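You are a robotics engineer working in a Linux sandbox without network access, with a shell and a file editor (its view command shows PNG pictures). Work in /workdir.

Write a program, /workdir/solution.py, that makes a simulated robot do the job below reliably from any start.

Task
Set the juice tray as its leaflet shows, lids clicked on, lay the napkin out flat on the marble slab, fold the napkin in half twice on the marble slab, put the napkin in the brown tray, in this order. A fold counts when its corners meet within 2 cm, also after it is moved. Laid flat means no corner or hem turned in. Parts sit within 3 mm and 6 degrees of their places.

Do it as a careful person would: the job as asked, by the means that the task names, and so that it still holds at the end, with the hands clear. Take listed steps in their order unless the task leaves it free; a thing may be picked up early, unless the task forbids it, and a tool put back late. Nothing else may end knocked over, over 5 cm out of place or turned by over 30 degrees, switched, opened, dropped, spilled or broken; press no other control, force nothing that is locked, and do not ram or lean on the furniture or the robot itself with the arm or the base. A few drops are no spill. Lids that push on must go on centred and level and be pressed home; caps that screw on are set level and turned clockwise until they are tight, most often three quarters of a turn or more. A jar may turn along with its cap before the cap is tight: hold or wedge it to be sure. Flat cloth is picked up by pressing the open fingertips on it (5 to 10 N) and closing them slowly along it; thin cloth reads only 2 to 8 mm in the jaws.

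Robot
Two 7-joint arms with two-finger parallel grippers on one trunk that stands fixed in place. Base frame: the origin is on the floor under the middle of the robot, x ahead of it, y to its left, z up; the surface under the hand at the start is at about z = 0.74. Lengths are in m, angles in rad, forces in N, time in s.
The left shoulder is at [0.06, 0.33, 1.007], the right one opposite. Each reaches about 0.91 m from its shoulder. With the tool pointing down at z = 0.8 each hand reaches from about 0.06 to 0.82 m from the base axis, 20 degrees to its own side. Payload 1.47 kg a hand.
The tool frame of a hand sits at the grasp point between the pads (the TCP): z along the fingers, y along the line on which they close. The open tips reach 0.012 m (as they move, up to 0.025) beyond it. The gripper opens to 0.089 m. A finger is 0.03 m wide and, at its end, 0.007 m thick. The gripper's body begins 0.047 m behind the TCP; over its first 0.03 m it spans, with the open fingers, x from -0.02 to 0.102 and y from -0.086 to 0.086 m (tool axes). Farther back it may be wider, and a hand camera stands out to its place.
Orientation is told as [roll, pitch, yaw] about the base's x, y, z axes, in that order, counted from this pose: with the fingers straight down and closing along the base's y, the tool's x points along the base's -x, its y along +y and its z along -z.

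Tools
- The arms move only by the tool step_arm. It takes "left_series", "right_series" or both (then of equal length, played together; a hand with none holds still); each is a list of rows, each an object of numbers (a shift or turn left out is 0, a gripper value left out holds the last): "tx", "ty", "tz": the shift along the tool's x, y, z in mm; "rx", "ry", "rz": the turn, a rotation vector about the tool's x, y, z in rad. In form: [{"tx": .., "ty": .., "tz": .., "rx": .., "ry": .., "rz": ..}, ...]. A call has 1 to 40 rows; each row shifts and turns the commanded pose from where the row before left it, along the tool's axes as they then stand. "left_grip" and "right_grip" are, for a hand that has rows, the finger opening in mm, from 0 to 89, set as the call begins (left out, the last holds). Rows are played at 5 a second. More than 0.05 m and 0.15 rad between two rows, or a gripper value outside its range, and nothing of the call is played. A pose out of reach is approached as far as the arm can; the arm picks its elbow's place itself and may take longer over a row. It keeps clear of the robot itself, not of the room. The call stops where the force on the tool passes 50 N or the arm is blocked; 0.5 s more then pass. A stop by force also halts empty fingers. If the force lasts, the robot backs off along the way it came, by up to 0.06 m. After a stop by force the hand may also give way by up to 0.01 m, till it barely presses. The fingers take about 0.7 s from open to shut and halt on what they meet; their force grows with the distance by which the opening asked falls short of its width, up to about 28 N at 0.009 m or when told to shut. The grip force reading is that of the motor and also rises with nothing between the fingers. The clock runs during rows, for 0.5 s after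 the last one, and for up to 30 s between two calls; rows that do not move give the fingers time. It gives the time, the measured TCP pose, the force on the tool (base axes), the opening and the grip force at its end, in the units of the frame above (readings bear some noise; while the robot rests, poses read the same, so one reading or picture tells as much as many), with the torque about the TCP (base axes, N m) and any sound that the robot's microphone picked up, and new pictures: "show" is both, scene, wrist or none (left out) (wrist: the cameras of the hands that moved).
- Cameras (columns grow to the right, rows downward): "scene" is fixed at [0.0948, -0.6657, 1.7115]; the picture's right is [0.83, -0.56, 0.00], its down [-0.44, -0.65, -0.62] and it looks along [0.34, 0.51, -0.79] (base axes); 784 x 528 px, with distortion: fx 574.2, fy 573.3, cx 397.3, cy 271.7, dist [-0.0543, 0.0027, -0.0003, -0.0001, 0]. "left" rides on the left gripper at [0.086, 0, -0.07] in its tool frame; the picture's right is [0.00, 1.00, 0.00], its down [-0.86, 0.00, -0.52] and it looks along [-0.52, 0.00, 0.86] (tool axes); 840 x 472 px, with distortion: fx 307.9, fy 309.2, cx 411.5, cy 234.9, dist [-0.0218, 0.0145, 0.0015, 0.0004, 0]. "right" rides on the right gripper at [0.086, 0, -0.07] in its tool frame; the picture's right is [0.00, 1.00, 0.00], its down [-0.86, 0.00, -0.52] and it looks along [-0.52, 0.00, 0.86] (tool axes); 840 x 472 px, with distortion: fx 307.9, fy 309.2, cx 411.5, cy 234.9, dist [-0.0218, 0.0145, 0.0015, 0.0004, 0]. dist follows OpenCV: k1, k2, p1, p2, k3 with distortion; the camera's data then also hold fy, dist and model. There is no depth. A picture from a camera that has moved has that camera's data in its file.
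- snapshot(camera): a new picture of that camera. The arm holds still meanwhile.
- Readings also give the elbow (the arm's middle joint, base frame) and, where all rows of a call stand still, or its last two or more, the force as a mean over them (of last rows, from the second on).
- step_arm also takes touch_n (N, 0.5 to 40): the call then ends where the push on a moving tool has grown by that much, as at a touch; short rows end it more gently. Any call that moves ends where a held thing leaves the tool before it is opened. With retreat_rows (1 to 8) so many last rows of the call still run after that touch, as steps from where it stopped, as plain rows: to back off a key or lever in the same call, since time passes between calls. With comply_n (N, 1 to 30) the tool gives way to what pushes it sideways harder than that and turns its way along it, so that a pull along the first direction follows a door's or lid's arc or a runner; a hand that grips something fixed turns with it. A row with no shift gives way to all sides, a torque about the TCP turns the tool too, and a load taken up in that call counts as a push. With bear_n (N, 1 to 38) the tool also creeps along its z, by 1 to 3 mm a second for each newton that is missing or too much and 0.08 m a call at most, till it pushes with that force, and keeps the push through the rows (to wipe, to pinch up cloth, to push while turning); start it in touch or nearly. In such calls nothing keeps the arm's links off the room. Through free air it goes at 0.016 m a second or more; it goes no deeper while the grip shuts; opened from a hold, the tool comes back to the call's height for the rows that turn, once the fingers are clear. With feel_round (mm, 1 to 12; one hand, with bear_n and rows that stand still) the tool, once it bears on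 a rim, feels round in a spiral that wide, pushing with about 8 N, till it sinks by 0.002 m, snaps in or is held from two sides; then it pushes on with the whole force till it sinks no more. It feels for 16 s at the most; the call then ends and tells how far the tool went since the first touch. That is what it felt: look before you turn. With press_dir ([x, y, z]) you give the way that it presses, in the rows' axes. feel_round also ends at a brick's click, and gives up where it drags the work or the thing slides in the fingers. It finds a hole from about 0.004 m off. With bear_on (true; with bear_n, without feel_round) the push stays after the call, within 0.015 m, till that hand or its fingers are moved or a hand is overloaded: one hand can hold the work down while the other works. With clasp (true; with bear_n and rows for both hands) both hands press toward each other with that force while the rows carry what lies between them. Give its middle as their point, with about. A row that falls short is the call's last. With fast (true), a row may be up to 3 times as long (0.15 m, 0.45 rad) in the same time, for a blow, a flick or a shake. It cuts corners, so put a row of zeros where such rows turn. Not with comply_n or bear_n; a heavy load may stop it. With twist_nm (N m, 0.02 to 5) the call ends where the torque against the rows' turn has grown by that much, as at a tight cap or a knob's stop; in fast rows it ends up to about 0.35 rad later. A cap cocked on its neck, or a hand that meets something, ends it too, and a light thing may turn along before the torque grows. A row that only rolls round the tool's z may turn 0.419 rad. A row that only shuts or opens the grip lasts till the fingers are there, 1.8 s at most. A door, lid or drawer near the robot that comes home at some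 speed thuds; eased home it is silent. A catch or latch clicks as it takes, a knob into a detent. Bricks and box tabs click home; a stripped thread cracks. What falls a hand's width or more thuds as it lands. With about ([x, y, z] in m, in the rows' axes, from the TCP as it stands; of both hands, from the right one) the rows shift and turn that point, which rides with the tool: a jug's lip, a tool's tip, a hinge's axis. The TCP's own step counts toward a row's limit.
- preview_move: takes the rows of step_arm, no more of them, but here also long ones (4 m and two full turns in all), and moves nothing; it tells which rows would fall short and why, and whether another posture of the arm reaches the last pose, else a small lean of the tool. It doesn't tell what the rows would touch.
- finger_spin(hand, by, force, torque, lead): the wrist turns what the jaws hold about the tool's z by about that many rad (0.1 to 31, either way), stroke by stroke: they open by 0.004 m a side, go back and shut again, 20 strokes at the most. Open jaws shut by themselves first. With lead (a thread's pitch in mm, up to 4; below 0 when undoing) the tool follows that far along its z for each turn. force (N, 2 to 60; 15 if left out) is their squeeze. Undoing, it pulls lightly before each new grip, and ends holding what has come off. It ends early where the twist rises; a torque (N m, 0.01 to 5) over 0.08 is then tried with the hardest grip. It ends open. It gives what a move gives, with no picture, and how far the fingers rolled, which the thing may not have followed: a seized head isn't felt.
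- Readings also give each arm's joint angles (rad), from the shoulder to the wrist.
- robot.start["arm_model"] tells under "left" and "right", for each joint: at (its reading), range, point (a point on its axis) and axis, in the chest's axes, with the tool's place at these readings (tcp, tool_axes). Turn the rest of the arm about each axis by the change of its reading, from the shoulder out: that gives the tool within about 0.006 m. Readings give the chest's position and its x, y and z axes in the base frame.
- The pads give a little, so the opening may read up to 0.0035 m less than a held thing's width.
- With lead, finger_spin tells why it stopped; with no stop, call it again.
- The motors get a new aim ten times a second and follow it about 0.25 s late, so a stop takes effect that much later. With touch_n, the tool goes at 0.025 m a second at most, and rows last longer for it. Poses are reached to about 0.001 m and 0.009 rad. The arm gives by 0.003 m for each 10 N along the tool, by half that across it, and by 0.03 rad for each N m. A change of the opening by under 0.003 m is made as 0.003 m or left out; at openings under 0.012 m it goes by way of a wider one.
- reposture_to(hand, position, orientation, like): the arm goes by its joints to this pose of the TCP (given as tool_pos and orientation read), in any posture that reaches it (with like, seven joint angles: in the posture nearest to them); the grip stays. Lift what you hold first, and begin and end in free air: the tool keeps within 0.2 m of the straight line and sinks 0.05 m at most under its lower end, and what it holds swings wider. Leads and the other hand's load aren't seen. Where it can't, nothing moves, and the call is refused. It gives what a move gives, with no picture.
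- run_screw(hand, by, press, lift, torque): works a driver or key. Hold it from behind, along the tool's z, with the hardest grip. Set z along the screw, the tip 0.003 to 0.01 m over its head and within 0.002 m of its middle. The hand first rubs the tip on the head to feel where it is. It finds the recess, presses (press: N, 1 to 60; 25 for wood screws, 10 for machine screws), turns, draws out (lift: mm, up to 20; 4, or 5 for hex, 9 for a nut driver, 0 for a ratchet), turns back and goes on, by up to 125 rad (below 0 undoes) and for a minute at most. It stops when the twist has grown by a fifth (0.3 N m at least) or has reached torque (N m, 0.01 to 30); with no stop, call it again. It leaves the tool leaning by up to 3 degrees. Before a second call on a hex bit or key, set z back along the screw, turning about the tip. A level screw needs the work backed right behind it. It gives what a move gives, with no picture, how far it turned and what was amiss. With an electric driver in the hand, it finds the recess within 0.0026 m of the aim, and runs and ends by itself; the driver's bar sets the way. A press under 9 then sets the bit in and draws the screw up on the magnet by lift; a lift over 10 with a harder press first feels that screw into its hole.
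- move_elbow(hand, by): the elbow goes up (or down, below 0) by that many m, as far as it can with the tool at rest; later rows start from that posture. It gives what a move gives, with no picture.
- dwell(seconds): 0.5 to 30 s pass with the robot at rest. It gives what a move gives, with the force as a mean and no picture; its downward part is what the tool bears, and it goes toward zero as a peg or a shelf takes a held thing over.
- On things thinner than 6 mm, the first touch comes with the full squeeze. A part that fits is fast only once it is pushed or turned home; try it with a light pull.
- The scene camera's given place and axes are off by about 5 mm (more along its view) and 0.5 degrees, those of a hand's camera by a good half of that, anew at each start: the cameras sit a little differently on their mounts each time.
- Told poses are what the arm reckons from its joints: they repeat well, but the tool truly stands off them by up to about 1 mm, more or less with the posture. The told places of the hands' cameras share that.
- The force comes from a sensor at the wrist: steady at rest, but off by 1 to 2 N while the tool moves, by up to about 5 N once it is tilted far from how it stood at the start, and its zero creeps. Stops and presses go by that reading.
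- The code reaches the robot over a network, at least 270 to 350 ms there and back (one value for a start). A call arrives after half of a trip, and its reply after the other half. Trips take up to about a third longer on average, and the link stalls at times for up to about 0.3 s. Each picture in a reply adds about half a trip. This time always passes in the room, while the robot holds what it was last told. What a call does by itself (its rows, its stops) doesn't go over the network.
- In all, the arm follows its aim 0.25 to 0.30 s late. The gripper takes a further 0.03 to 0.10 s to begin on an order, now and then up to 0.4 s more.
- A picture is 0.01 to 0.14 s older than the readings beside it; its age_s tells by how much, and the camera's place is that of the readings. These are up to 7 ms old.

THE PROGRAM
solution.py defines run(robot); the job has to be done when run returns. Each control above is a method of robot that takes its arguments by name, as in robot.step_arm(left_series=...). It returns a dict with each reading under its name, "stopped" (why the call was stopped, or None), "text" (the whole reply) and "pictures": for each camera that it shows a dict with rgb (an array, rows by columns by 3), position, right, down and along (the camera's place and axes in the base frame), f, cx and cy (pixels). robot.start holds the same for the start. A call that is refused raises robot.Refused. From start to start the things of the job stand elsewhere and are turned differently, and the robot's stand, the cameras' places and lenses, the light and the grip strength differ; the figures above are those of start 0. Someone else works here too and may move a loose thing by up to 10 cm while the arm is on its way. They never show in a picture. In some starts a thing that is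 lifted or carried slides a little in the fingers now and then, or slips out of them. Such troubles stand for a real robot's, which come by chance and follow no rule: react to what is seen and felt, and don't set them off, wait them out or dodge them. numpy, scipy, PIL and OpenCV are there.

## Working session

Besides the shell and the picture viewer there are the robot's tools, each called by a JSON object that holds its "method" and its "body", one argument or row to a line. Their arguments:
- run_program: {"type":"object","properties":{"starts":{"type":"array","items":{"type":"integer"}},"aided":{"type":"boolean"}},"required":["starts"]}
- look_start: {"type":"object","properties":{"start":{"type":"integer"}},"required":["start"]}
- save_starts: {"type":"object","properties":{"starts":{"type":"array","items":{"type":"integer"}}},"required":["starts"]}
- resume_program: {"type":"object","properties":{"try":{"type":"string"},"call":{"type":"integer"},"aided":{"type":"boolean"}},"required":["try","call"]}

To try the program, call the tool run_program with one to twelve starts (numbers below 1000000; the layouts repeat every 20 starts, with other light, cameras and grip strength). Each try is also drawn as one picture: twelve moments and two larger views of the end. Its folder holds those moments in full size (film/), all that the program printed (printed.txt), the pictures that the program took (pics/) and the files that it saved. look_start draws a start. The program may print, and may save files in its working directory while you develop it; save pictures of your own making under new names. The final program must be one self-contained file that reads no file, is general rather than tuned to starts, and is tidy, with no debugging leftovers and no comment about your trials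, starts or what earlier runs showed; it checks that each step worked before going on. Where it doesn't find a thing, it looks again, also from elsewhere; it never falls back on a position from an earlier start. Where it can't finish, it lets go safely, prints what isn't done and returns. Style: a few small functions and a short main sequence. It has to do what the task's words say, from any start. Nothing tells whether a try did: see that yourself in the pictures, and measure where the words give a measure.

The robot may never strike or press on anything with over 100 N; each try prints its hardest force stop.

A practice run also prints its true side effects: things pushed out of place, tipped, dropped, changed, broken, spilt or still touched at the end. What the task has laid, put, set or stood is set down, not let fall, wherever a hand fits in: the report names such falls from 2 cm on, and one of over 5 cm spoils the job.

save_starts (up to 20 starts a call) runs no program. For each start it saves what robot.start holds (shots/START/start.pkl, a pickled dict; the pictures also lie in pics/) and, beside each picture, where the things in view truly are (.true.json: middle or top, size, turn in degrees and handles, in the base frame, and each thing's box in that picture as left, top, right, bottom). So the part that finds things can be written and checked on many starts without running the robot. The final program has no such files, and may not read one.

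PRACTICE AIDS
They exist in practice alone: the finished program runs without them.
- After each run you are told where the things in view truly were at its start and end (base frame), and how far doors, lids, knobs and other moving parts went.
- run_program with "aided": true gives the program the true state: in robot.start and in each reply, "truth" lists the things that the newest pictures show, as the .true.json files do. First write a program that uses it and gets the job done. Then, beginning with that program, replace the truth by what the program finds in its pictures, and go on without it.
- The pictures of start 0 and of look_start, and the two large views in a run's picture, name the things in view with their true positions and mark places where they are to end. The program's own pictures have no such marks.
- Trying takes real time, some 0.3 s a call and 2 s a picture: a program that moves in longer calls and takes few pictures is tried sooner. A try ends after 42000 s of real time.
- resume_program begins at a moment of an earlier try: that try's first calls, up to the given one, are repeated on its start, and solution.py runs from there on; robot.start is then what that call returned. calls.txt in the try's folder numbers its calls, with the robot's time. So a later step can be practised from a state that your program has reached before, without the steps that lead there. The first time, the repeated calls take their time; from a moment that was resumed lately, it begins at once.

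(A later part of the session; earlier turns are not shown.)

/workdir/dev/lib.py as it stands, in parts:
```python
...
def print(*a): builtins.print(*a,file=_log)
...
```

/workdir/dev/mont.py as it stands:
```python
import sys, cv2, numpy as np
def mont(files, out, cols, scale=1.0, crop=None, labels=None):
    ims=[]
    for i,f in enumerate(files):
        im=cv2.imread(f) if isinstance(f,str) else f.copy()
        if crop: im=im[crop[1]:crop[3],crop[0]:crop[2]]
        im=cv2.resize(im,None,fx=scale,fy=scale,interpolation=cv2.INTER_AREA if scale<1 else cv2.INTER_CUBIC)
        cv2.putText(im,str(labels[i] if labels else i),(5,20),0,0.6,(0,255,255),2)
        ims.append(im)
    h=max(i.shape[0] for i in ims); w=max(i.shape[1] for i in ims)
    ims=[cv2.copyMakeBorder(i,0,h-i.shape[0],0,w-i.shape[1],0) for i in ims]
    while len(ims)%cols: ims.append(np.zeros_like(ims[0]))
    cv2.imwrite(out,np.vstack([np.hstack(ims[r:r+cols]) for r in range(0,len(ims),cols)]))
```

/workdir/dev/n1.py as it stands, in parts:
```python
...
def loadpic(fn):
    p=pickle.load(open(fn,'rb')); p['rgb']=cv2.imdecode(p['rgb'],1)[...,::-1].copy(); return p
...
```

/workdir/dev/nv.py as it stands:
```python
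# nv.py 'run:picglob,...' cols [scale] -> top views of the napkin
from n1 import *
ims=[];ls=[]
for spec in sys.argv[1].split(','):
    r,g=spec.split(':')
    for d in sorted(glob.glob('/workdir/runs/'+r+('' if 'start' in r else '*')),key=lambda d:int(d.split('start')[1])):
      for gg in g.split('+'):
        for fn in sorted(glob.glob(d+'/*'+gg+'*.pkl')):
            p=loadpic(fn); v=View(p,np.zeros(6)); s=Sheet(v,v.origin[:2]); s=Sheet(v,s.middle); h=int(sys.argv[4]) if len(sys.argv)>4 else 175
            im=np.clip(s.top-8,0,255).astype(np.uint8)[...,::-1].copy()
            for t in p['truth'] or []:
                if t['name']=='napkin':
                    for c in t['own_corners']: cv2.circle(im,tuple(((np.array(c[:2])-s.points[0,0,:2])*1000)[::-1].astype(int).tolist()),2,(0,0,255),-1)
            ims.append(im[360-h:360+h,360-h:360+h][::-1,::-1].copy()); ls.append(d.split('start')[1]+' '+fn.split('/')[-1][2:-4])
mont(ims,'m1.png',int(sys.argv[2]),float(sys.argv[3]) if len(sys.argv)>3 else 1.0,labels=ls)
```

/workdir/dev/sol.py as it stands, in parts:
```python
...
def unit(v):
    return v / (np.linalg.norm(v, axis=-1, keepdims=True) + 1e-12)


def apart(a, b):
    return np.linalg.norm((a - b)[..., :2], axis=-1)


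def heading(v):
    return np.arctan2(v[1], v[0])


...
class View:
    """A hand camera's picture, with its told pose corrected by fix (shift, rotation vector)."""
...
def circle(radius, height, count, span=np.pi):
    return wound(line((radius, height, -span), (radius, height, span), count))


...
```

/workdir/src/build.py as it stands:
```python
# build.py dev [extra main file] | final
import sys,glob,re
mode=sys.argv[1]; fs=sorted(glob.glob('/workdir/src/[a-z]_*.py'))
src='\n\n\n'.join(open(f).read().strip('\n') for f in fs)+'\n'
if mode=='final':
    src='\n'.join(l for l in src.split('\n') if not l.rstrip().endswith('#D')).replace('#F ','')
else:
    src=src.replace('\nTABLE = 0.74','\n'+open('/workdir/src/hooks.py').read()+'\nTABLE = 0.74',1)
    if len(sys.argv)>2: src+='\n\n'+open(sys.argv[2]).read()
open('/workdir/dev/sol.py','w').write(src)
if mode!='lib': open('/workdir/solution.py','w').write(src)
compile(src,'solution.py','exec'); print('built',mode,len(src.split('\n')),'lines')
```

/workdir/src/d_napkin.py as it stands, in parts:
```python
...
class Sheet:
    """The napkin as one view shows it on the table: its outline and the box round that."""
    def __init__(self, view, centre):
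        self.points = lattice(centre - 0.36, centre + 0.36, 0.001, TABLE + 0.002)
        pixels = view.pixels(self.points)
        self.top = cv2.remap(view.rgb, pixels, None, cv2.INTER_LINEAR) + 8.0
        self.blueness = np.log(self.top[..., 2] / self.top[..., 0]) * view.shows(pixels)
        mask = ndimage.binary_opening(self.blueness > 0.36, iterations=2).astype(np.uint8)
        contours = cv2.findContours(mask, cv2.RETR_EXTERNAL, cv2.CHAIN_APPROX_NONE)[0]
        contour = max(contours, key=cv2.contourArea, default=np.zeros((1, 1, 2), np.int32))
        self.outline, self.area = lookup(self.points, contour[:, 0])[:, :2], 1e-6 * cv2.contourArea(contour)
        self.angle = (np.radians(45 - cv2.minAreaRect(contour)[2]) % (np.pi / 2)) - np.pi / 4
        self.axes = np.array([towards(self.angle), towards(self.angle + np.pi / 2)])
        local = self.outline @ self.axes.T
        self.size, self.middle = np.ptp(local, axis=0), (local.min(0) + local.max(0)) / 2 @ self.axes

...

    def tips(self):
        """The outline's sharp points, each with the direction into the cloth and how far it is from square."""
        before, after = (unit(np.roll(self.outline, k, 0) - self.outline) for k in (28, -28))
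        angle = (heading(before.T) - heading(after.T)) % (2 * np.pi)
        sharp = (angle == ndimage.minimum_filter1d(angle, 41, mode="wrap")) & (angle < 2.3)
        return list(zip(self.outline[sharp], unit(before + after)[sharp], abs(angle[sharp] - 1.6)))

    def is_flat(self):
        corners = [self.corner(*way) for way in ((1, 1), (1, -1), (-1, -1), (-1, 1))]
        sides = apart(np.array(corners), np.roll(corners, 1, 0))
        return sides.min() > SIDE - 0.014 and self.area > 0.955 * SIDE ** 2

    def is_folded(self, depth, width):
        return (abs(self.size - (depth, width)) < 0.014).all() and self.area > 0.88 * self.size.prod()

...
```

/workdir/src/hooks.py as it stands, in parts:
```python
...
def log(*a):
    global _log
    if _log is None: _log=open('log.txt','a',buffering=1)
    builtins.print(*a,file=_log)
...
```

{"method": "run_program", "body": {
  "starts": [0,1,2,3,5,6,7,8,9,10,12,14],
  "aided": true
}}

```text
start 0: the program ran to its end; ended at 51 s after 25 calls; force stops 0; side effects: blue napkin is still touched; picture: runs/043_start0/film.png
truly, at the start (base frame, m): white spice shaker middle [0.586, -0.488, 0.767], turned -118.0 degrees; green juice cup middle [0.37, -0.088, 0.782], turned 124.0 degrees; steel straw middle [0.481, -0.467, 0.82], turned -89.0 degrees; orange juice cup middle [0.328, -0.184, 0.782], turned -84.0 degrees; steel straw middle [0.525, -0.466, 0.82], turned -89.0 degrees; green cup lid middle [0.36, -0.432, 0.754], turned -97.0 degrees; orange cup lid middle [0.386, -0.344, 0.754], turned 5.0 degrees; napkin middle [0.685, 0.177, 0.759], its own corners [[0.785, 0.207, 0.744], [0.773, 0.114, 0.741], [0.644, 0.035, 0.741], [0.612, 0.262, 0.741]], 40% lying open; marble slab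 top [0.465, 0.125, 0.74], turned -90.0 degrees; brown tray top [0.545, -0.185, 0.746], turned -90.0 degrees; clear shot beaker middle [0.355, -0.607, 0.767], turned -90.0 degrees; clear juicing bowl middle [0.38, -0.75, 0.767], turned -90.0 degrees; black pulp beaker middle [0.355, -0.522, 0.767], turned -90.0 degrees; orange shaft seal middle [0.455, -0.635, 0.746], turned -90.0 degrees; green froth sieve middle [0.44, -0.555, 0.752], turned -90.0 degrees; white wiper cage middle [0.37, -0.905, 0.771], turned -70.0 degrees
truly, at the end (base frame, m): white spice shaker middle [0.586, -0.488, 0.767], turned -118.0 degrees; green juice cup middle [0.37, -0.088, 0.782], turned 124.0 degrees; steel straw middle [0.481, -0.467, 0.82], turned -89.0 degrees; orange juice cup middle [0.328, -0.184, 0.782], turned -84.0 degrees; steel straw middle [0.525, -0.466, 0.82], turned -89.0 degrees; green cup lid middle [0.36, -0.432, 0.754], turned -97.0 degrees; orange cup lid middle [0.386, -0.344, 0.754], turned 5.0 degrees; napkin middle [0.384, 0.346, 0.756], its own corners [[0.32, 0.375, 0.671], [0.52, 0.377, 0.682], [0.385, 0.209, 0.741], [0.326, 0.334, 0.77]], 37% lying open; marble slab top [0.465, 0.125, 0.74], turned -90.0 degrees; brown tray top [0.545, -0.185, 0.746], turned -90.0 degrees

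start 1: the program ran to its end; ended at 121 s after 56 calls; force stops 0; side effects: none; picture: runs/043_start1/film.png
truly, at the start (base frame, m): white spice shaker middle [0.394, -0.28, 0.767], turned 161.0 degrees; green juice cup middle [0.38, 0.045, 0.782], turned -125.0 degrees; steel straw middle [0.456, -0.309, 0.82], turned -117.0 degrees; orange juice cup middle [0.398, -0.06, 0.782], turned -89.0 degrees; steel straw middle [0.496, -0.329, 0.82], turned -117.0 degrees; green cup lid middle [0.326, -0.241, 0.754], turned 178.0 degrees; orange cup lid middle [0.342, -0.15, 0.754], turned 62.0 degrees; napkin middle [0.705, 0.302, 0.756], its own corners [[0.777, 0.391, 0.746], [0.805, 0.328, 0.747], [0.748, 0.169, 0.741], [0.601, 0.333, 0.741]], 36% lying open; marble slab top [0.465, 0.275, 0.74], turned -90.0 degrees; brown tray top [0.545, -0.035, 0.746], turned -90.0 degrees; brown tray middle [0.545, -0.09, 0.751], turned -90.0 degrees; steel straw holder middle [0.476, -0.319, 0.762], turned -117.0 degrees; black pulp beaker middle [0.355, -0.372, 0.767], turned -90.0 degrees; green pusher middle [0.52, -0.41, 0.781], turned -90.0 degrees; green froth sieve middle [0.44, -0.405, 0.752], turned -90.0 degrees; clear shot beaker middle [0.355, -0.457, 0.767], turned -90.0 degrees
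truly, at the end (base frame, m): white spice shaker middle [0.394, -0.28, 0.767], turned 161.0 degrees; green juice cup middle [0.38, 0.045, 0.782], turned -125.0 degrees; steel straw middle [0.456, -0.309, 0.82], turned -117.0 degrees; orange juice cup middle [0.398, -0.06, 0.782], turned -89.0 degrees; steel straw middle [0.496, -0.329, 0.82], turned -117.0 degrees; green cup lid middle [0.326, -0.241, 0.754], turned 178.0 degrees; orange cup lid middle [0.342, -0.15, 0.754], turned 62.0 degrees; napkin middle [0.438, 0.232, 0.743], its own corners [[0.575, 0.364, 0.741], [0.575, 0.105, 0.741], [0.335, 0.096, 0.741], [0.307, 0.358, 0.741]], 92% lying open; marble slab top [0.465, 0.275, 0.74], turned -90.0 degrees; brown tray top [0.545, -0.035, 0.746], turned -90.0 degrees; black pulp beaker middle [0.355, -0.372, 0.767], turned -90.0 degrees; steel straw holder middle [0.476, -0.319, 0.762], turned -117.0 degrees; green froth sieve middle [0.44, -0.405, 0.752], turned -90.0 degrees; brown tray middle [0.545, -0.09, 0.751], turned -90.0 degrees; green pusher middle [0.52, -0.41, 0.781], turned -90.0 degrees; clear shot beaker middle [0.355, -0.457, 0.767], turned -90.0 degrees

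start 2: the program ran to its end; ended at 51 s after 25 calls; force stops 0; side effects: blue napkin is still touched; picture: runs/043_start2/film.png
truly, at the start (base frame, m): white spice shaker middle [0.531, -0.29, 0.767], turned -88.0 degrees; green juice cup middle [0.402, -0.131, 0.782], turned -83.0 degrees; steel straw middle [0.618, -0.294, 0.82], turned -103.0 degrees; orange juice cup middle [0.4, 0.089, 0.783], turned -121.0 degrees; steel straw middle [0.661, -0.303, 0.82], turned -103.0 degrees; green cup lid middle [0.428, -0.217, 0.754], turned -95.0 degrees; orange cup lid middle [0.401, -0.297, 0.754], turned 176.0 degrees; napkin middle [0.708, 0.332, 0.756], its own corners [[0.807, 0.376, 0.754], [0.805, 0.294, 0.744], [0.66, 0.182, 0.764], [0.615, 0.416, 0.741]], 44% lying open; marble slab top [0.515, 0.275, 0.74], turned -90.0 degrees; brown tray top [0.595, -0.035, 0.746], turned -90.0 degrees; clear juicing bowl middle [0.43, -0.6, 0.767], turned -90.0 degrees; white wiper cage middle [0.42, -0.755, 0.771], turned -70.0 degrees; clear shot beaker middle [0.405, -0.457, 0.767], turned -90.0 degrees; orange shaft seal middle [0.505, -0.485, 0.746], turned -90.0 degrees; black pulp beaker middle [0.405, -0.372, 0.767], turned -90.0 degrees; red juicer base middle [0.615, -0.635, 0.805], turned -90.0 degrees
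truly, at the end (base frame, m): white spice shaker middle [0.531, -0.29, 0.767], turned -88.0 degrees; green juice cup middle [0.402, -0.131, 0.782], turned -83.0 degrees; steel straw middle [0.618, -0.294, 0.82], turned -103.0 degrees; orange juice cup middle [0.398, 0.083, 0.783], turned -118.0 degrees; steel straw middle [0.661, -0.303, 0.82], turned -103.0 degrees; green cup lid middle [0.428, -0.217, 0.754], turned -95.0 degrees; orange cup lid middle [0.401, -0.297, 0.754], turned 176.0 degrees; napkin middle [0.435, 0.319, 0.755], its own corners [[0.506, 0.445, 0.775], [0.61, 0.305, 0.741], [0.397, 0.139, 0.741], [0.323, 0.334, 0.772]], 71% lying open; marble slab top [0.515, 0.275, 0.74], turned -90.0 degrees; brown tray top [0.595, -0.035, 0.746], turned -90.0 degrees; brown tray middle [0.595, -0.09, 0.751], turned -90.0 degrees

start 3: the program ran to its end; ended at 121 s after 54 calls; force stops 0; side effects: none; picture: runs/043_start3/film.png
truly, at the start (base frame, m): white spice shaker middle [0.444, -0.357, 0.767], turned -85.0 degrees; green juice cup middle [0.329, 0.044, 0.783], turned 0.0 degrees; steel straw middle [0.551, -0.393, 0.82], turned -77.0 degrees; orange juice cup middle [0.312, -0.068, 0.782], turned 84.0 degrees; steel straw middle [0.594, -0.383, 0.82], turned -77.0 degrees; green cup lid middle [0.319, -0.308, 0.754], turned 128.0 degrees; orange cup lid middle [0.317, -0.189, 0.754], turned -129.0 degrees; napkin middle [0.658, 0.247, 0.754], its own corners [[0.72, 0.298, 0.768], [0.772, 0.245, 0.742], [0.665, 0.106, 0.776], [0.551, 0.286, 0.749]], 39% lying open; marble slab top [0.415, 0.225, 0.74], turned -90.0 degrees; brown tray top [0.495, -0.085, 0.746], turned -90.0 degrees; brown tray middle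 [0.495, -0.14, 0.751], turned -90.0 degrees; green pusher middle [0.47, -0.46, 0.781], turned -90.0 degrees; black pulp beaker middle [0.305, -0.422, 0.767], turned -90.0 degrees; steel straw holder middle [0.573, -0.388, 0.762], turned -77.0 degrees; green froth sieve middle [0.39, -0.455, 0.752], turned -90.0 degrees; leaflet middle [0.754, -0.033, 0.873], turned -89.0 degrees
truly, at the end (base frame, m): white spice shaker middle [0.444, -0.357, 0.767], turned -85.0 degrees; green juice cup middle [0.329, 0.044, 0.783], turned 0.0 degrees; steel straw middle [0.551, -0.393, 0.82], turned -77.0 degrees; orange juice cup middle [0.312, -0.068, 0.782], turned 84.0 degrees; steel straw middle [0.594, -0.383, 0.82], turned -77.0 degrees; green cup lid middle [0.319, -0.308, 0.754], turned 128.0 degrees; orange cup lid middle [0.317, -0.189, 0.754], turned -129.0 degrees; napkin middle [0.471, 0.206, 0.741], its own corners [[0.603, 0.347, 0.741], [0.613, 0.078, 0.741], [0.344, 0.076, 0.741], [0.342, 0.323, 0.741]], 97% lying open; marble slab top [0.415, 0.225, 0.74], turned -90.0 degrees; brown tray top [0.495, -0.085, 0.746], turned -90.0 degrees; brown tray middle [0.495, -0.14, 0.751], turned -90.0 degrees; black pulp beaker middle [0.305, -0.422, 0.767], turned -90.0 degrees; green froth sieve middle [0.39, -0.455, 0.752], turned -90.0 degrees; green pusher middle [0.47, -0.46, 0.781], turned -90.0 degrees; steel straw holder middle [0.573, -0.388, 0.762], turned -77.0 degrees; clear shot beaker middle [0.305, -0.507, 0.767], turned -90.0 degrees

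start 5: the program ran to its end; ended at 64 s after 25 calls; force stops 0; side effects: blue napkin is still touched; picture: runs/043_start5/film.png
truly, at the start (base frame, m): white spice shaker middle [0.465, -0.314, 0.767], turned 37.0 degrees; green juice cup middle [0.388, 0.086, 0.783], turned -8.0 degrees; steel straw middle [0.527, -0.324, 0.82], turned -87.0 degrees; orange juice cup middle [0.345, -0.016, 0.782], turned 60.0 degrees; steel straw middle [0.571, -0.321, 0.82], turned -87.0 degrees; green cup lid middle [0.356, -0.298, 0.754], turned 89.0 degrees; orange cup lid middle [0.373, -0.116, 0.754], turned -103.0 degrees; napkin middle [0.665, 0.306, 0.759], its own corners [[0.735, 0.372, 0.741], [0.776, 0.311, 0.741], [0.656, 0.164, 0.776], [0.558, 0.367, 0.741]], 39% lying open; marble slab top [0.465, 0.275, 0.74], turned -90.0 degrees; brown tray top [0.545, -0.035, 0.746], turned -90.0 degrees; brown tray middle [0.545, -0.09, 0.751], turned -90.0 degrees; black pulp beaker middle [0.355, -0.372, 0.767], turned -90.0 degrees; steel straw holder middle [0.549, -0.322, 0.762], turned -87.0 degrees; green pusher middle [0.52, -0.41, 0.781], turned -90.0 degrees; green froth sieve middle [0.44, -0.405, 0.752], turned -90.0 degrees; clear shot beaker middle [0.355, -0.457, 0.767], turned -90.0 degrees
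truly, at the end (base frame, m): white spice shaker middle [0.465, -0.314, 0.767], turned 37.0 degrees; green juice cup middle [0.388, 0.086, 0.783], turned -8.0 degrees; orange juice cup middle [0.345, -0.016, 0.782], turned 60.0 degrees; green cup lid middle [0.356, -0.298, 0.754], turned 89.0 degrees; orange cup lid middle [0.373, -0.116, 0.754], turned -103.0 degrees; napkin middle [0.61, 0.272, 0.943], its own corners [[0.635, 0.313, 0.864], [0.604, 0.214, 0.776], [0.589, 0.109, 0.992], [0.577, 0.329, 0.994]], 17% lying open; marble slab top [0.465, 0.275, 0.74], turned -90.0 degrees; brown tray top [0.545, -0.035, 0.746], turned -90.0 degrees; brown tray middle [0.545, -0.09, 0.751], turned -90.0 degrees; leaflet middle [0.838, -0.108, 0.873], turned -89.0 degrees

start 6: the program ran to its end; ended at 128 s after 57 calls; force stops 0; side effects: none; picture: runs/043_start6/film.png
truly, at the start (base frame, m): white spice shaker middle [0.387, -0.349, 0.767], turned -137.0 degrees; green juice cup middle [0.298, 0.041, 0.783], turned 108.0 degrees; steel straw middle [0.494, -0.344, 0.82], turned -109.0 degrees; orange juice cup middle [0.289, -0.081, 0.782], turned -117.0 degrees; steel straw middle [0.536, -0.358, 0.82], turned -109.0 degrees; green cup lid middle [0.294, -0.329, 0.754], turned -140.0 degrees; orange cup lid middle [0.327, -0.218, 0.754], turned 178.0 degrees; napkin middle [0.586, 0.253, 0.759], its own corners [[0.686, 0.294, 0.741], [0.66, 0.211, 0.741], [0.531, 0.123, 0.742], [0.516, 0.345, 0.741]], 35% lying open; marble slab top [0.415, 0.225, 0.74], turned -90.0 degrees; brown tray top [0.495, -0.085, 0.746], turned -90.0 degrees; steel straw holder middle [0.515, -0.351, 0.762], turned -109.0 degrees; leaflet middle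 [0.763, -0.162, 0.873], turned -101.0 degrees; brown tray middle [0.495, -0.14, 0.751], turned -90.0 degrees; green pusher middle [0.47, -0.46, 0.781], turned -90.0 degrees; red feed hopper middle [0.565, -0.475, 0.76], turned -90.0 degrees
truly, at the end (base frame, m): green juice cup middle [0.298, 0.041, 0.783], turned 108.0 degrees; steel straw middle [0.494, -0.344, 0.82], turned -109.0 degrees; orange juice cup middle [0.289, -0.081, 0.782], turned -117.0 degrees; steel straw middle [0.536, -0.358, 0.82], turned -109.0 degrees; green cup lid middle [0.294, -0.329, 0.754], turned -140.0 degrees; orange cup lid middle [0.327, -0.218, 0.754], turned 178.0 degrees; napkin middle [0.454, 0.198, 0.742], its own corners [[0.592, 0.336, 0.741], [0.59, 0.065, 0.741], [0.322, 0.07, 0.754], [0.327, 0.329, 0.741]], 97% lying open; marble slab top [0.415, 0.225, 0.74], turned -90.0 degrees; brown tray top [0.495, -0.085, 0.746], turned -90.0 degrees; brown tray middle [0.495, -0.14, 0.751], turned -90.0 degrees; steel straw holder middle [0.515, -0.351, 0.762], turned -109.0 degrees; black pulp beaker middle [0.305, -0.422, 0.767], turned -90.0 degrees; green froth sieve middle [0.39, -0.455, 0.752], turned -90.0 degrees; green pusher middle [0.47, -0.46, 0.781], turned -90.0 degrees; clear shot beaker middle [0.305, -0.507, 0.767], turned -90.0 degrees; red feed hopper middle [0.565, -0.475, 0.76], turned -90.0 degrees

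start 7: the program ran to its end; ended at 119 s after 56 calls; force stops 0; side effects: none; picture: runs/043_start7/film.png
truly, at the start (base frame, m): white spice shaker middle [0.487, -0.423, 0.767], turned 169.0 degrees; green juice cup middle [0.209, -0.042, 0.782], turned 42.0 degrees; steel straw middle [0.387, -0.398, 0.82], turned -82.0 degrees; orange juice cup middle [0.252, -0.136, 0.782], turned -69.0 degrees; steel straw middle [0.431, -0.392, 0.82], turned -82.0 degrees; green cup lid middle [0.287, -0.329, 0.754], turned -74.0 degrees; orange cup lid middle [0.235, -0.245, 0.754], turned -88.0 degrees; napkin middle [0.519, 0.201, 0.755], its own corners [[0.593, 0.254, 0.757], [0.625, 0.206, 0.741], [0.556, 0.066, 0.747], [0.391, 0.229, 0.741]], 41% lying open; marble slab top [0.365, 0.175, 0.74], turned -90.0 degrees; brown tray top [0.445, -0.135, 0.746], turned -90.0 degrees; brown tray middle [0.445, -0.19, 0.751], turned -90.0 degrees; steel straw holder middle [0.409, -0.395, 0.762], turned -82.0 degrees; leaflet middle [0.707, -0.221, 0.873], turned -83.0 degrees; green pusher middle [0.42, -0.51, 0.781], turned -90.0 degrees; black pulp beaker middle [0.255, -0.472, 0.767], turned -90.0 degrees; green froth sieve middle [0.34, -0.505, 0.752], turned -90.0 degrees
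truly, at the end (base frame, m): white spice shaker middle [0.487, -0.423, 0.767], turned 169.0 degrees; green juice cup middle [0.209, -0.042, 0.782], turned 42.0 degrees; steel straw middle [0.387, -0.398, 0.82], turned -82.0 degrees; orange juice cup middle [0.252, -0.136, 0.782], turned -69.0 degrees; steel straw middle [0.431, -0.392, 0.82], turned -82.0 degrees; green cup lid middle [0.287, -0.329, 0.754], turned -74.0 degrees; orange cup lid middle [0.235, -0.245, 0.754], turned -88.0 degrees; napkin middle [0.463, 0.21, 0.741], its own corners [[0.6, 0.35, 0.741], [0.604, 0.083, 0.741], [0.335, 0.073, 0.742], [0.329, 0.337, 0.746]], 98% lying open; marble slab top [0.365, 0.175, 0.74], turned -90.0 degrees; brown tray top [0.445, -0.135, 0.746], turned -90.0 degrees; brown tray middle [0.445, -0.19, 0.751], turned -90.0 degrees; steel straw holder middle [0.409, -0.395, 0.762], turned -82.0 degrees; black pulp beaker middle [0.255, -0.472, 0.767], turned -90.0 degrees; leaflet middle [0.707, -0.221, 0.873], turned -83.0 degrees; green pusher middle [0.42, -0.51, 0.781], turned -90.0 degrees; green froth sieve middle [0.34, -0.505, 0.752], turned -90.0 degrees

start 8: the program ran to its end; ended at 138 s after 68 calls; force stops 0; side effects: none; picture: runs/043_start8/film.png
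truly, at the start (base frame, m): white spice shaker middle [0.615, -0.302, 0.767], turned -12.0 degrees; green juice cup middle [0.361, -0.009, 0.782], turned 137.0 degrees; steel straw middle [0.512, -0.303, 0.82], turned -102.0 degrees; orange juice cup middle [0.327, -0.109, 0.782], turned -176.0 degrees; steel straw middle [0.555, -0.312, 0.82], turned -102.0 degrees; green cup lid middle [0.323, -0.262, 0.754], turned 59.0 degrees; orange cup lid middle [0.434, -0.326, 0.754], turned -9.0 degrees; napkin middle [0.651, 0.337, 0.755], its own corners [[0.705, 0.415, 0.751], [0.761, 0.356, 0.741], [0.705, 0.202, 0.741], [0.531, 0.348, 0.741]], 41% lying open; marble slab top [0.465, 0.275, 0.74], turned -90.0 degrees; brown tray top [0.545, -0.035, 0.746], turned -90.0 degrees; black pulp beaker middle [0.355, -0.372, 0.767], turned -90.0 degrees; steel straw holder middle [0.534, -0.308, 0.762], turned -102.0 degrees; green froth sieve middle [0.44, -0.405, 0.752], turned -90.0 degrees; green pusher middle [0.52, -0.41, 0.781], turned -90.0 degrees; brown tray middle [0.545, -0.09, 0.751], turned -90.0 degrees; clear shot beaker middle [0.355, -0.457, 0.767], turned -90.0 degrees
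truly, at the end (base frame, m): white spice shaker middle [0.615, -0.302, 0.767], turned -12.0 degrees; green juice cup middle [0.361, -0.009, 0.782], turned 137.0 degrees; steel straw middle [0.512, -0.303, 0.82], turned -102.0 degrees; orange juice cup middle [0.327, -0.109, 0.782], turned -176.0 degrees; steel straw middle [0.555, -0.312, 0.82], turned -102.0 degrees; green cup lid middle [0.323, -0.262, 0.754], turned 59.0 degrees; orange cup lid middle [0.434, -0.326, 0.754], turned -9.0 degrees; napkin middle [0.493, 0.122, 0.75], its own corners [[0.638, 0.182, 0.741], [0.555, 0.069, 0.75], [0.331, 0.1, 0.741], [0.478, 0.082, 0.741]], 37% lying open; marble slab top [0.465, 0.275, 0.74], turned -90.0 degrees; brown tray top [0.545, -0.037, 0.746], turned -90.0 degrees; brown tray middle [0.545, -0.092, 0.751], turned -90.0 degrees; black pulp beaker middle [0.355, -0.372, 0.767], turned -90.0 degrees; steel straw holder middle [0.534, -0.308, 0.762], turned -102.0 degrees; green froth sieve middle [0.44, -0.405, 0.752], turned -90.0 degrees; green pusher middle [0.52, -0.41, 0.781], turned -90.0 degrees; clear shot beaker middle [0.355, -0.457, 0.767], turned -90.0 degrees

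start 9: the program ran to its end; ended at 138 s after 60 calls; force stops 0; side effects: none; picture: runs/043_start9/film.png
truly, at the start (base frame, m): white spice shaker middle [0.299, -0.192, 0.767], turned -48.0 degrees; green juice cup middle [0.357, 0.044, 0.783], turned 18.0 degrees; steel straw middle [0.559, -0.375, 0.82], turned -76.0 degrees; orange juice cup middle [0.331, -0.077, 0.782], turned -60.0 degrees; steel straw middle [0.602, -0.364, 0.82], turned -76.0 degrees; green cup lid middle [0.387, -0.289, 0.754], turned -159.0 degrees; orange cup lid middle [0.374, -0.182, 0.754], turned -102.0 degrees; napkin middle [0.702, 0.231, 0.756], its own corners [[0.776, 0.314, 0.741], [0.8, 0.232, 0.741], [0.72, 0.097, 0.747], [0.593, 0.261, 0.742]], 33% lying open; marble slab top [0.465, 0.225, 0.74], turned -90.0 degrees; brown tray top [0.545, -0.085, 0.746], turned -90.0 degrees; brown tray middle [0.545, -0.14, 0.751], turned -90.0 degrees; steel straw holder middle [0.581, -0.369, 0.762], turned -76.0 degrees; green pusher middle [0.52, -0.46, 0.781], turned -90.0 degrees; black pulp beaker middle [0.355, -0.422, 0.767], turned -90.0 degrees; green froth sieve middle [0.44, -0.455, 0.752], turned -90.0 degrees; red feed hopper middle [0.615, -0.475, 0.76], turned -90.0 degrees
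truly, at the end (base frame, m): white spice shaker middle [0.299, -0.192, 0.767], turned -48.0 degrees; green juice cup middle [0.357, 0.044, 0.783], turned 18.0 degrees; orange juice cup middle [0.331, -0.077, 0.782], turned -60.0 degrees; green cup lid middle [0.387, -0.289, 0.754], turned -159.0 degrees; orange cup lid middle [0.374, -0.182, 0.754], turned -102.0 degrees; napkin middle [0.447, 0.199, 0.741], its own corners [[0.588, 0.334, 0.741], [0.582, 0.062, 0.741], [0.307, 0.073, 0.741], [0.319, 0.332, 0.742]], 100% lying open; marble slab top [0.465, 0.225, 0.74], turned -90.0 degrees; brown tray top [0.545, -0.085, 0.746], turned -90.0 degrees; brown tray middle [0.545, -0.14, 0.751], turned -90.0 degrees; black pulp beaker middle [0.355, -0.422, 0.767], turned -90.0 degrees; clear shot beaker middle [0.355, -0.507, 0.767], turned -90.0 degrees; red feed hopper middle [0.615, -0.475, 0.76], turned -90.0 degrees

start 10: the program ran to its end; ended at 120 s after 56 calls; force stops 0; side effects: none; picture: runs/043_start10/film.png
truly, at the start (base frame, m): white spice shaker middle [0.614, -0.407, 0.767], turned -146.0 degrees; green juice cup middle [0.427, -0.007, 0.783], turned -180.0 degrees; steel straw middle [0.504, -0.43, 0.82], turned -72.0 degrees; orange juice cup middle [0.336, -0.054, 0.782], turned 54.0 degrees; steel straw middle [0.546, -0.416, 0.82], turned -72.0 degrees; green cup lid middle [0.423, -0.333, 0.754], turned -64.0 degrees; orange cup lid middle [0.404, -0.236, 0.754], turned -113.0 degrees; napkin middle [0.723, 0.229, 0.756], its own corners [[0.825, 0.267, 0.741], [0.819, 0.181, 0.742], [0.633, 0.101, 0.769], [0.68, 0.334, 0.741]], 40% lying open; marble slab top [0.515, 0.175, 0.74], turned -90.0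 degrees; brown tray top [0.595, -0.135, 0.746], turned -90.0 degrees; clear shot beaker middle [0.405, -0.557, 0.767], turned -90.0 degrees; clear juicing bowl middle [0.43, -0.7, 0.767], turned -90.0 degrees; black pulp beaker middle [0.405, -0.472, 0.767], turned -90.0 degrees; white wiper cage middle [0.42, -0.855, 0.771], turned -70.0 degrees; orange shaft seal middle [0.505, -0.585, 0.746], turned -90.0 degrees; green froth sieve middle [0.49, -0.505, 0.752], turned -90.0 degrees
truly, at the end (base frame, m): white spice shaker middle [0.614, -0.407, 0.767], turned -146.0 degrees; green juice cup middle [0.427, -0.007, 0.783], turned -180.0 degrees; steel straw middle [0.504, -0.43, 0.82], turned -72.0 degrees; orange juice cup middle [0.336, -0.054, 0.782], turned 54.0 degrees; steel straw middle [0.546, -0.416, 0.82], turned -72.0 degrees; green cup lid middle [0.423, -0.333, 0.754], turned -64.0 degrees; orange cup lid middle [0.404, -0.236, 0.754], turned -113.0 degrees; napkin middle [0.428, 0.194, 0.738], its own corners [[0.576, 0.319, 0.741], [0.554, 0.048, 0.741], [0.315, 0.074, 0.695], [0.31, 0.337, 0.725]], 91% lying open; marble slab top [0.515, 0.175, 0.74], turned -90.0 degrees; brown tray top [0.595, -0.135, 0.746], turned -90.0 degrees; brown tray middle [0.595, -0.19, 0.751], turned -90.0 degrees; black pulp beaker middle [0.405, -0.472, 0.767], turned -90.0 degrees; steel straw holder middle [0.525, -0.423, 0.762], turned -72.0 degrees; green froth sieve middle [0.49, -0.505, 0.752], turned -90.0 degrees; green pusher middle [0.57, -0.51, 0.781], turned -90.0 degrees

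start 12: the program ran to its end; ended at 120 s after 53 calls; force stops 0; side effects: none; picture: runs/043_start12/film.png
truly, at the start (base frame, m): white spice shaker middle [0.356, -0.357, 0.767], turned -60.0 degrees; green juice cup middle [0.335, 0.039, 0.783], turned 72.0 degrees; steel straw middle [0.445, -0.33, 0.82], turned -114.0 degrees; orange juice cup middle [0.334, -0.077, 0.782], turned -90.0 degrees; steel straw middle [0.486, -0.348, 0.82], turned -114.0 degrees; green cup lid middle [0.354, -0.274, 0.754], turned -89.0 degrees; orange cup lid middle [0.33, -0.191, 0.754], turned -11.0 degrees; napkin middle [0.638, 0.246, 0.759], its own corners [[0.727, 0.285, 0.742], [0.708, 0.188, 0.741], [0.585, 0.112, 0.763], [0.561, 0.339, 0.741]], 39% lying open; marble slab top [0.465, 0.225, 0.74], turned -90.0 degrees; brown tray top [0.515, -0.064, 0.746], turned -89.0 degrees; steel straw holder middle [0.466, -0.339, 0.762], turned -114.0 degrees; brown tray middle [0.516, -0.119, 0.751], turned -89.0 degrees; black pulp beaker middle [0.355, -0.422, 0.767], turned -90.0 degrees; green pusher middle [0.52, -0.46, 0.781], turned -90.0 degrees; green froth sieve middle [0.44, -0.455, 0.752], turned -90.0 degrees; clear shot beaker middle [0.355, -0.507, 0.767], turned -90.0 degrees
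truly, at the end (base frame, m): white spice shaker middle [0.356, -0.357, 0.767], turned -60.0 degrees; green juice cup middle [0.335, 0.039, 0.783], turned 72.0 degrees; steel straw middle [0.445, -0.33, 0.82], turned -114.0 degrees; orange juice cup middle [0.334, -0.077, 0.782], turned -90.0 degrees; steel straw middle [0.486, -0.348, 0.82], turned -114.0 degrees; green cup lid middle [0.354, -0.274, 0.754], turned -89.0 degrees; orange cup lid middle [0.33, -0.191, 0.754], turned -11.0 degrees; napkin middle [0.438, 0.198, 0.742], its own corners [[0.581, 0.332, 0.741], [0.573, 0.061, 0.741], [0.3, 0.072, 0.744], [0.371, 0.28, 0.741]], 96% lying open; marble slab top [0.465, 0.225, 0.74], turned -90.0 degrees; brown tray top [0.515, -0.064, 0.746], turned -89.0 degrees; steel straw holder middle [0.466, -0.339, 0.762], turned -114.0 degrees; brown tray middle [0.516, -0.119, 0.751], turned -89.0 degrees; black pulp beaker middle [0.355, -0.422, 0.767], turned -90.0 degrees; green froth sieve middle [0.44, -0.455, 0.752], turned -90.0 degrees; green pusher middle [0.52, -0.46, 0.781], turned -90.0 degrees; clear shot beaker middle [0.355, -0.507, 0.767], turned -90.0 degrees

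start 14: the program ran to its end; ended at 127 s after 55 calls; force stops 0; side effects: none; picture: runs/043_start14/film.png
truly, at the start (base frame, m): white spice shaker middle [0.311, -0.286, 0.767], turned 95.0 degrees; green juice cup middle [0.276, 0.044, 0.782], turned 133.0 degrees; steel straw middle [0.489, -0.339, 0.82], turned -71.0 degrees; orange juice cup middle [0.262, -0.05, 0.782], turned -130.0 degrees; steel straw middle [0.531, -0.325, 0.82], turned -71.0 degrees; green cup lid middle [0.217, -0.261, 0.754], turned -123.0 degrees; orange cup lid middle [0.267, -0.149, 0.754], turned -83.0 degrees; napkin middle [0.585, 0.291, 0.755], its own corners [[0.648, 0.351, 0.779], [0.697, 0.286, 0.741], [0.615, 0.174, 0.766], [0.469, 0.331, 0.741]], 41% lying open; marble slab top [0.365, 0.275, 0.74], turned -90.0 degrees; brown tray top [0.445, -0.035, 0.746], turned -90.0 degrees; leaflet middle [0.723, -0.054, 0.873], turned -81.0 degrees; steel straw holder middle [0.51, -0.332, 0.762], turned -71.0 degrees; brown tray middle [0.445, -0.09, 0.751], turned -90.0 degrees; red feed hopper middle [0.515, -0.425, 0.76], turned -90.0 degrees; green pusher middle [0.42, -0.41, 0.781], turned -90.0 degrees; green froth sieve middle [0.34, -0.405, 0.752], turned -90.0 degrees
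truly, at the end (base frame, m): white spice shaker middle [0.311, -0.286, 0.767], turned 95.0 degrees; green juice cup middle [0.276, 0.044, 0.782], turned 133.0 degrees; steel straw middle [0.489, -0.339, 0.82], turned -71.0 degrees; orange juice cup middle [0.262, -0.05, 0.782], turned -130.0 degrees; steel straw middle [0.531, -0.325, 0.82], turned -71.0 degrees; green cup lid middle [0.217, -0.261, 0.754], turned -123.0 degrees; orange cup lid middle [0.267, -0.149, 0.754], turned -83.0 degrees; napkin middle [0.452, 0.209, 0.741], its own corners [[0.594, 0.344, 0.741], [0.588, 0.072, 0.741], [0.316, 0.08, 0.742], [0.324, 0.342, 0.748]], 99% lying open; marble slab top [0.365, 0.275, 0.74], turned -90.0 degrees; brown tray top [0.445, -0.035, 0.746], turned -90.0 degrees; brown tray middle [0.445, -0.09, 0.751], turned -90.0 degrees; black pulp beaker middle [0.255, -0.372, 0.767], turned -90.0 degrees; green pusher middle [0.42, -0.41, 0.781], turned -90.0 degrees; green froth sieve middle [0.34, -0.405, 0.752], turned -90.0 degrees; red feed hopper middle [0.515, -0.425, 0.76], turned -90.0 degrees; clear shot beaker middle [0.255, -0.457, 0.767], turned -90.0 degrees
```

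```bash
cd /workdir; for s in 0 1 2 3 5 6 7 8 9 10 12 14; do echo "== $s $(sed -n 2p runs/043_start$s/log.txt | tr -d "' ") $(grep -h 'press\|hold l\|hold r' runs/043_start$s/log.txt | sed 's/array//; s/,g[0-9]*//g; s/hold//; s/press//' | tr -d ' ' | tr '\n' ' ') | $(grep 'SHEET.*flat' runs/043_start$s/log.txt | sed 's/.*open \([0-9.]*\).*/\1/' | tr '\n' ' ')"; done; cd dev; python nv.py 043:_flat 9 0.5 160
```

```text
== 0 {w:0.06,c:0.05,r:0,h:0.035,half:0.09} [([0.11,-0.01,-0.02])] l:w2.4 l:w2.4 [([-0.14,-0.11,0.02])] r:w0.0  | 
== 1 {w:0.06,c:0.05,r:0,h:0.055,half:0.09} [([0.27,-0.,-0.04])] l:w2.1 l:w2.1 [([-0.11,-0.04,-0.02])] r:w2.1 l:w2.1r:w2.1 l:w2.1r:w4.4  | 0.77 0.87 0.92 
== 2 {w:0.06,c:0.04,r:1,h:0.035,half:0.098} [([0.12,-0.12,-0.01])] l:w2.4 l:w2.4 [([-0.65,-0.01,-0.05])] r:w0.0  | 
== 3 {w:0.06,c:0.04,r:1,h:0.035,half:0.098} [([0.2,-0.06,-0.02])] l:w2.4 l:w2.4 [([-0.29,-0.02,-0.])] r:w2.0 l:w2.4r:w2.0 l:w2.4r:w2.0  | 0.92 0.96 0.97 
== 5 {w:0.06,c:0.04,r:0,h:0.055,half:0.098} [([0.04,-0.07,0.])] l:w2.0 l:w2.0 [([-0.12,0.09,-0.01])] r:w1.1 l:w2.0r:w0.9  | 
== 6 {w:0.06,c:0.05,r:1,h:0.035,half:0.09} [([0.06,-0.03,-0.02])] l:w2.3 l:w2.3 [([-0.29,0.04,0.03])] r:w2.1 l:w2.3r:w1.6 l:w2.3r:w1.6  | 0.82 0.95 0.97 
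== 7 {w:0.06,c:0.04,r:0,h:0.035,half:0.098} [([0.16,0.04,-0.01])] l:w2.1 l:w2.1 [([-0.25,0.03,-0.02])] r:w2.1 l:w2.1r:w1.7 l:w2.1r:w1.7  | 0.92 0.99 0.98 
== 8 {w:0.06,c:0.05,r:1,h:0.035,half:0.09} [([0.07,0.07,-0.])] l:w14.0 l:w14.0 [([-0.21,-0.04,0.02])] r:w2.0 l:w12.8r:w2.0 l:w12.8r:w2.0  | 0.36 0.37 0.37 
== 9 {w:0.06,c:0.04,r:0,h:0.055,half:0.098} [([0.29,-0.07,-0.04])] l:w2.3 l:w2.3 [([-0.2,-0.08,-0.02])] r:w2.0 l:w2.0r:w2.0 l:w2.0r:w2.0  | 0.96 0.99 1.0 
== 10 {w:0.06,c:0.05,r:0,h:0.035,half:0.09} [([0.06,-0.08,-0.02])] l:w2.3 l:w2.3 [([-0.21,-0.,-0.01])] r:w2.1 l:w2.3r:w2.1 l:w2.3r:w2.1  | 0.7 0.8 0.91 
== 12 {w:0.06,c:0.05,r:0,h:0.055,half:0.09} [([0.03,-0.1,-0.01])] l:w2.5 l:w2.5 [([-0.25,0.03,-0.01])] r:w1.9 l:w2.5r:w1.9 l:w2.5r:w1.9  | 0.89 0.96 0.96 
== 14 {w:0.06,c:0.04,r:0,h:0.035,half:0.098} [([0.17,-0.04,-0.02])] l:w2.0 l:w2.0 [([-0.2,-0.02,0.02])] r:w2.0 l:w2.0r:w2.0 l:w2.0r:w2.0  | 0.92 0.97 0.99 
```

View /workdir/dev/m1.png

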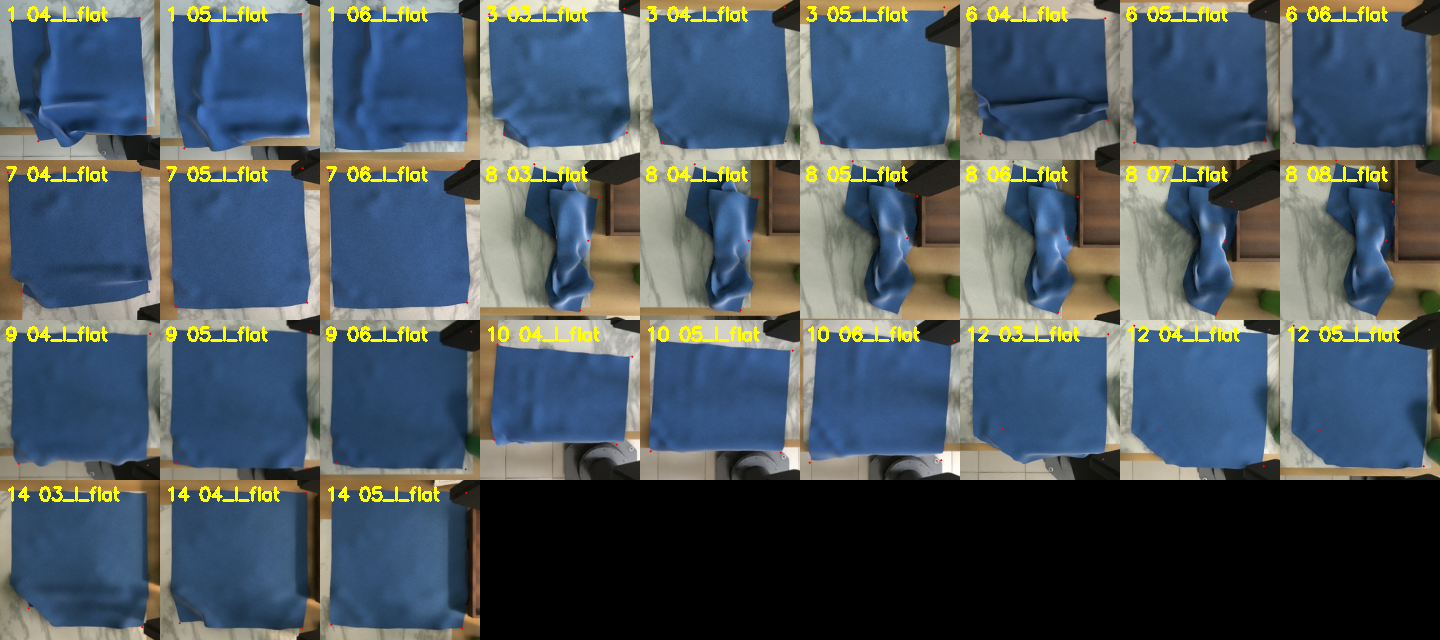

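```bash
cd /workdir/dev; python - <<'EOF'
p='/workdir/src/d_napkin.py'; s=open(p).read()
a=s.index('    def tips(self):'); b=s.index('    def is_flat')
s=s[:a]+'''    def tips(self):
        """The outline's sharp points, each with the direction into the cloth and how unlike a flat corner it is."""
        def spokes(reach):
            before, after = (unit(np.roll(self.outline, k, 0) - self.outline) for k in (reach, -reach))
            return (heading(before.T) - heading(after.T)) % (2 * np.pi), unit(before + after)

        (angle, inward), (wide, _) = spokes(26), spokes(52)
        shade = np.log(self.top.sum(-1))
        creases = ndimage.gaussian_gradient_magnitude(shade, 1.2)
        for i in np.flatnonzero((angle == ndimage.minimum_filter1d(angle, 41, mode="wrap")) & (angle < 2.3)):
            near = self.inner & (apart(self.points[..., :2], self.outline[i]) < 0.06)
            yield self.outline[i], inward[i], (abs(angle[i] - 1.6), abs(wide[i] - 1.6), np.quantile(creases[near], 0.95))

'''+s[b:]
s=s.replace('''        contours = cv2''','''        self.inner = ndimage.binary_erosion(mask, iterations=5)
        contours = cv2''')
open(p,'w').write(s)
EOF
python ../src/build.py lib; cat > n3.py <<'EOF'
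from n1 import *
ims=[];ls=[]
for d in sorted(glob.glob('/workdir/runs/043*'))+['/workdir/runs/042_start4','/workdir/runs/042_start11']:
    fs=sorted(glob.glob(d+'/*heap*')) or sorted(glob.glob(d+'/p012*')); p=loadpic(fs[-1]); v=View(p,np.zeros(6)); s=Sheet(v,v.origin[:2]); s=Sheet(v,s.middle)
    c=np.array([t for t in p['truth'] if t['name']=='napkin'][0]['own_corners'])
    o=''; im=np.clip(s.top-8,0,255).astype(np.uint8)[...,::-1].copy()
    for pt,inw,q in sorted(s.tips(),key=lambda t:t[0]@(0.7,-0.7))[:4]:
        k=apart(c[:,:2],pt).argmin(); dd=apart(c[k,:2],pt)
        o+=f" |{'c%d'%k if dd<0.012 else '--'} p{(pt-s.middle)@(700,-700):.0f} a{q[0]:.1f} {q[1]:.1f} r{q[2]*100:.1f}"
        cv2.circle(im,tuple(((pt-s.points[0,0,:2])*1000)[::-1].astype(int).tolist()),4,(0,255,255),1)
    for q in c: cv2.circle(im,tuple(((q[:2]-s.points[0,0,:2])*1000)[::-1].astype(int).tolist()),2,(0,0,255),-1)
    print(d[-7:],o); ims.append(im[220:500,220:500][::-1,::-1].copy()); ls.append(d[-7:])
mont(ims,'m1.png',5,1,labels=ls)
EOF
python n3.py; grep corner ../runs/043_start8/log.txt ../runs/043_start0/log.txt | cut -c1-90
```

```text
built lib 984 lines
_start0  |c3 p-99 a0.1 0.1 r17.4 |-- p-16 a0.0 0.2 r9.0 |-- p36 a0.4 2.1 r12.5 |-- p80 a0.2 0.0 r16.9
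_start1  |c3 p-118 a0.2 0.0 r4.8 |-- p-89 a0.5 0.3 r22.2 |-- p-49 a0.8 0.9 r13.9 |c1 p25 a0.1 0.4 r6.2
start10  |c3 p-83 a0.1 0.1 r6.4 |-- p-1 a0.6 2.0 r21.1 |-- p1 a0.6 2.1 r21.6 |-- p13 a0.2 0.1 r23.5
start12  |c3 p-96 a0.1 0.1 r1.4 |-- p8 a0.4 0.3 r19.5 |-- p48 a0.7 1.0 r19.5 |-- p58 a0.5 0.3 r16.7
start14  |c3 p-124 a0.1 0.0 r5.4 |-- p-88 a0.1 0.0 r10.0 |-- p-71 a0.7 1.2 r12.4 |-- p-69 a0.0 0.3 r12.5
_start2  |c3 p-104 a0.2 0.1 r2.8 |-- p-15 a0.2 0.3 r14.9 |-- p2 a1.2 1.5 r10.3 |c0 p44 a0.5 0.6 r11.9
_start3  |c3 p-98 a0.2 0.0 r4.1 |c3 p-98 a0.2 0.0 r4.2 |-- p-56 a0.1 0.9 r18.3 |-- p-49 a0.4 0.2 r20.1
_start5  |c3 p-98 a0.1 0.2 r4.8 |-- p-20 a0.1 0.8 r8.0 |-- p59 a0.4 0.0 r9.8 |c1 p85 a0.2 0.4 r11.0
_start6  |c3 p-120 a0.1 0.0 r3.2 |-- p-50 a0.6 0.6 r5.1 |-- p-17 a0.0 0.3 r9.7 |-- p-12 a0.3 0.5 r9.6
_start7  |c3 p-131 a0.2 0.0 r4.1 |-- p-75 a0.1 0.0 r17.4 |-- p8 a0.5 0.4 r10.8 |c1 p42 a0.2 0.1 r4.6
_start8  |c3 p-87 a0.1 0.1 r6.1 |-- p-71 a0.3 0.0 r19.7 |-- p-48 a0.3 0.8 r17.8 |-- p-32 a0.5 2.4 r14.4
_start9  |c3 p-116 a0.1 0.1 r3.4 |-- p-71 a0.8 0.5 r8.6 |-- p-48 a1.4 0.1 r13.0 |-- p-1 a0.6 0.8 r11.0
_start4  |c3 p-76 a0.4 0.1 r7.3 |-- p-70 a0.6 0.2 r10.7 |-- p-46 a0.6 2.6 r13.0 |-- p-29 a0.5 0.5 r16.2
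start11  |-- p-94 a0.3 0.6 r8.6 |c3 p-85 a0.0 0.1 r11.4 |-- p5 a0.1 0.2 r12.1 |c2 p52 a0.0 0.2 r3.1
../runs/043_start8/log.txt:   corner left [531,344] -2.22 [('[701,204]', 0.0), ('[756,355]
../runs/043_start8/log.txt:   corner right [383,162] 2.91 [('[383,162]', 0.0), ('[533,452]
../runs/043_start0/log.txt:   corner left [616,262] -3.1 [('[648,36]', 0.1), ('[701,152]',
../runs/043_start0/log.txt:   corner right [372,198] 2.94 [('[372,198]', 0.1), ('[534,374]
```

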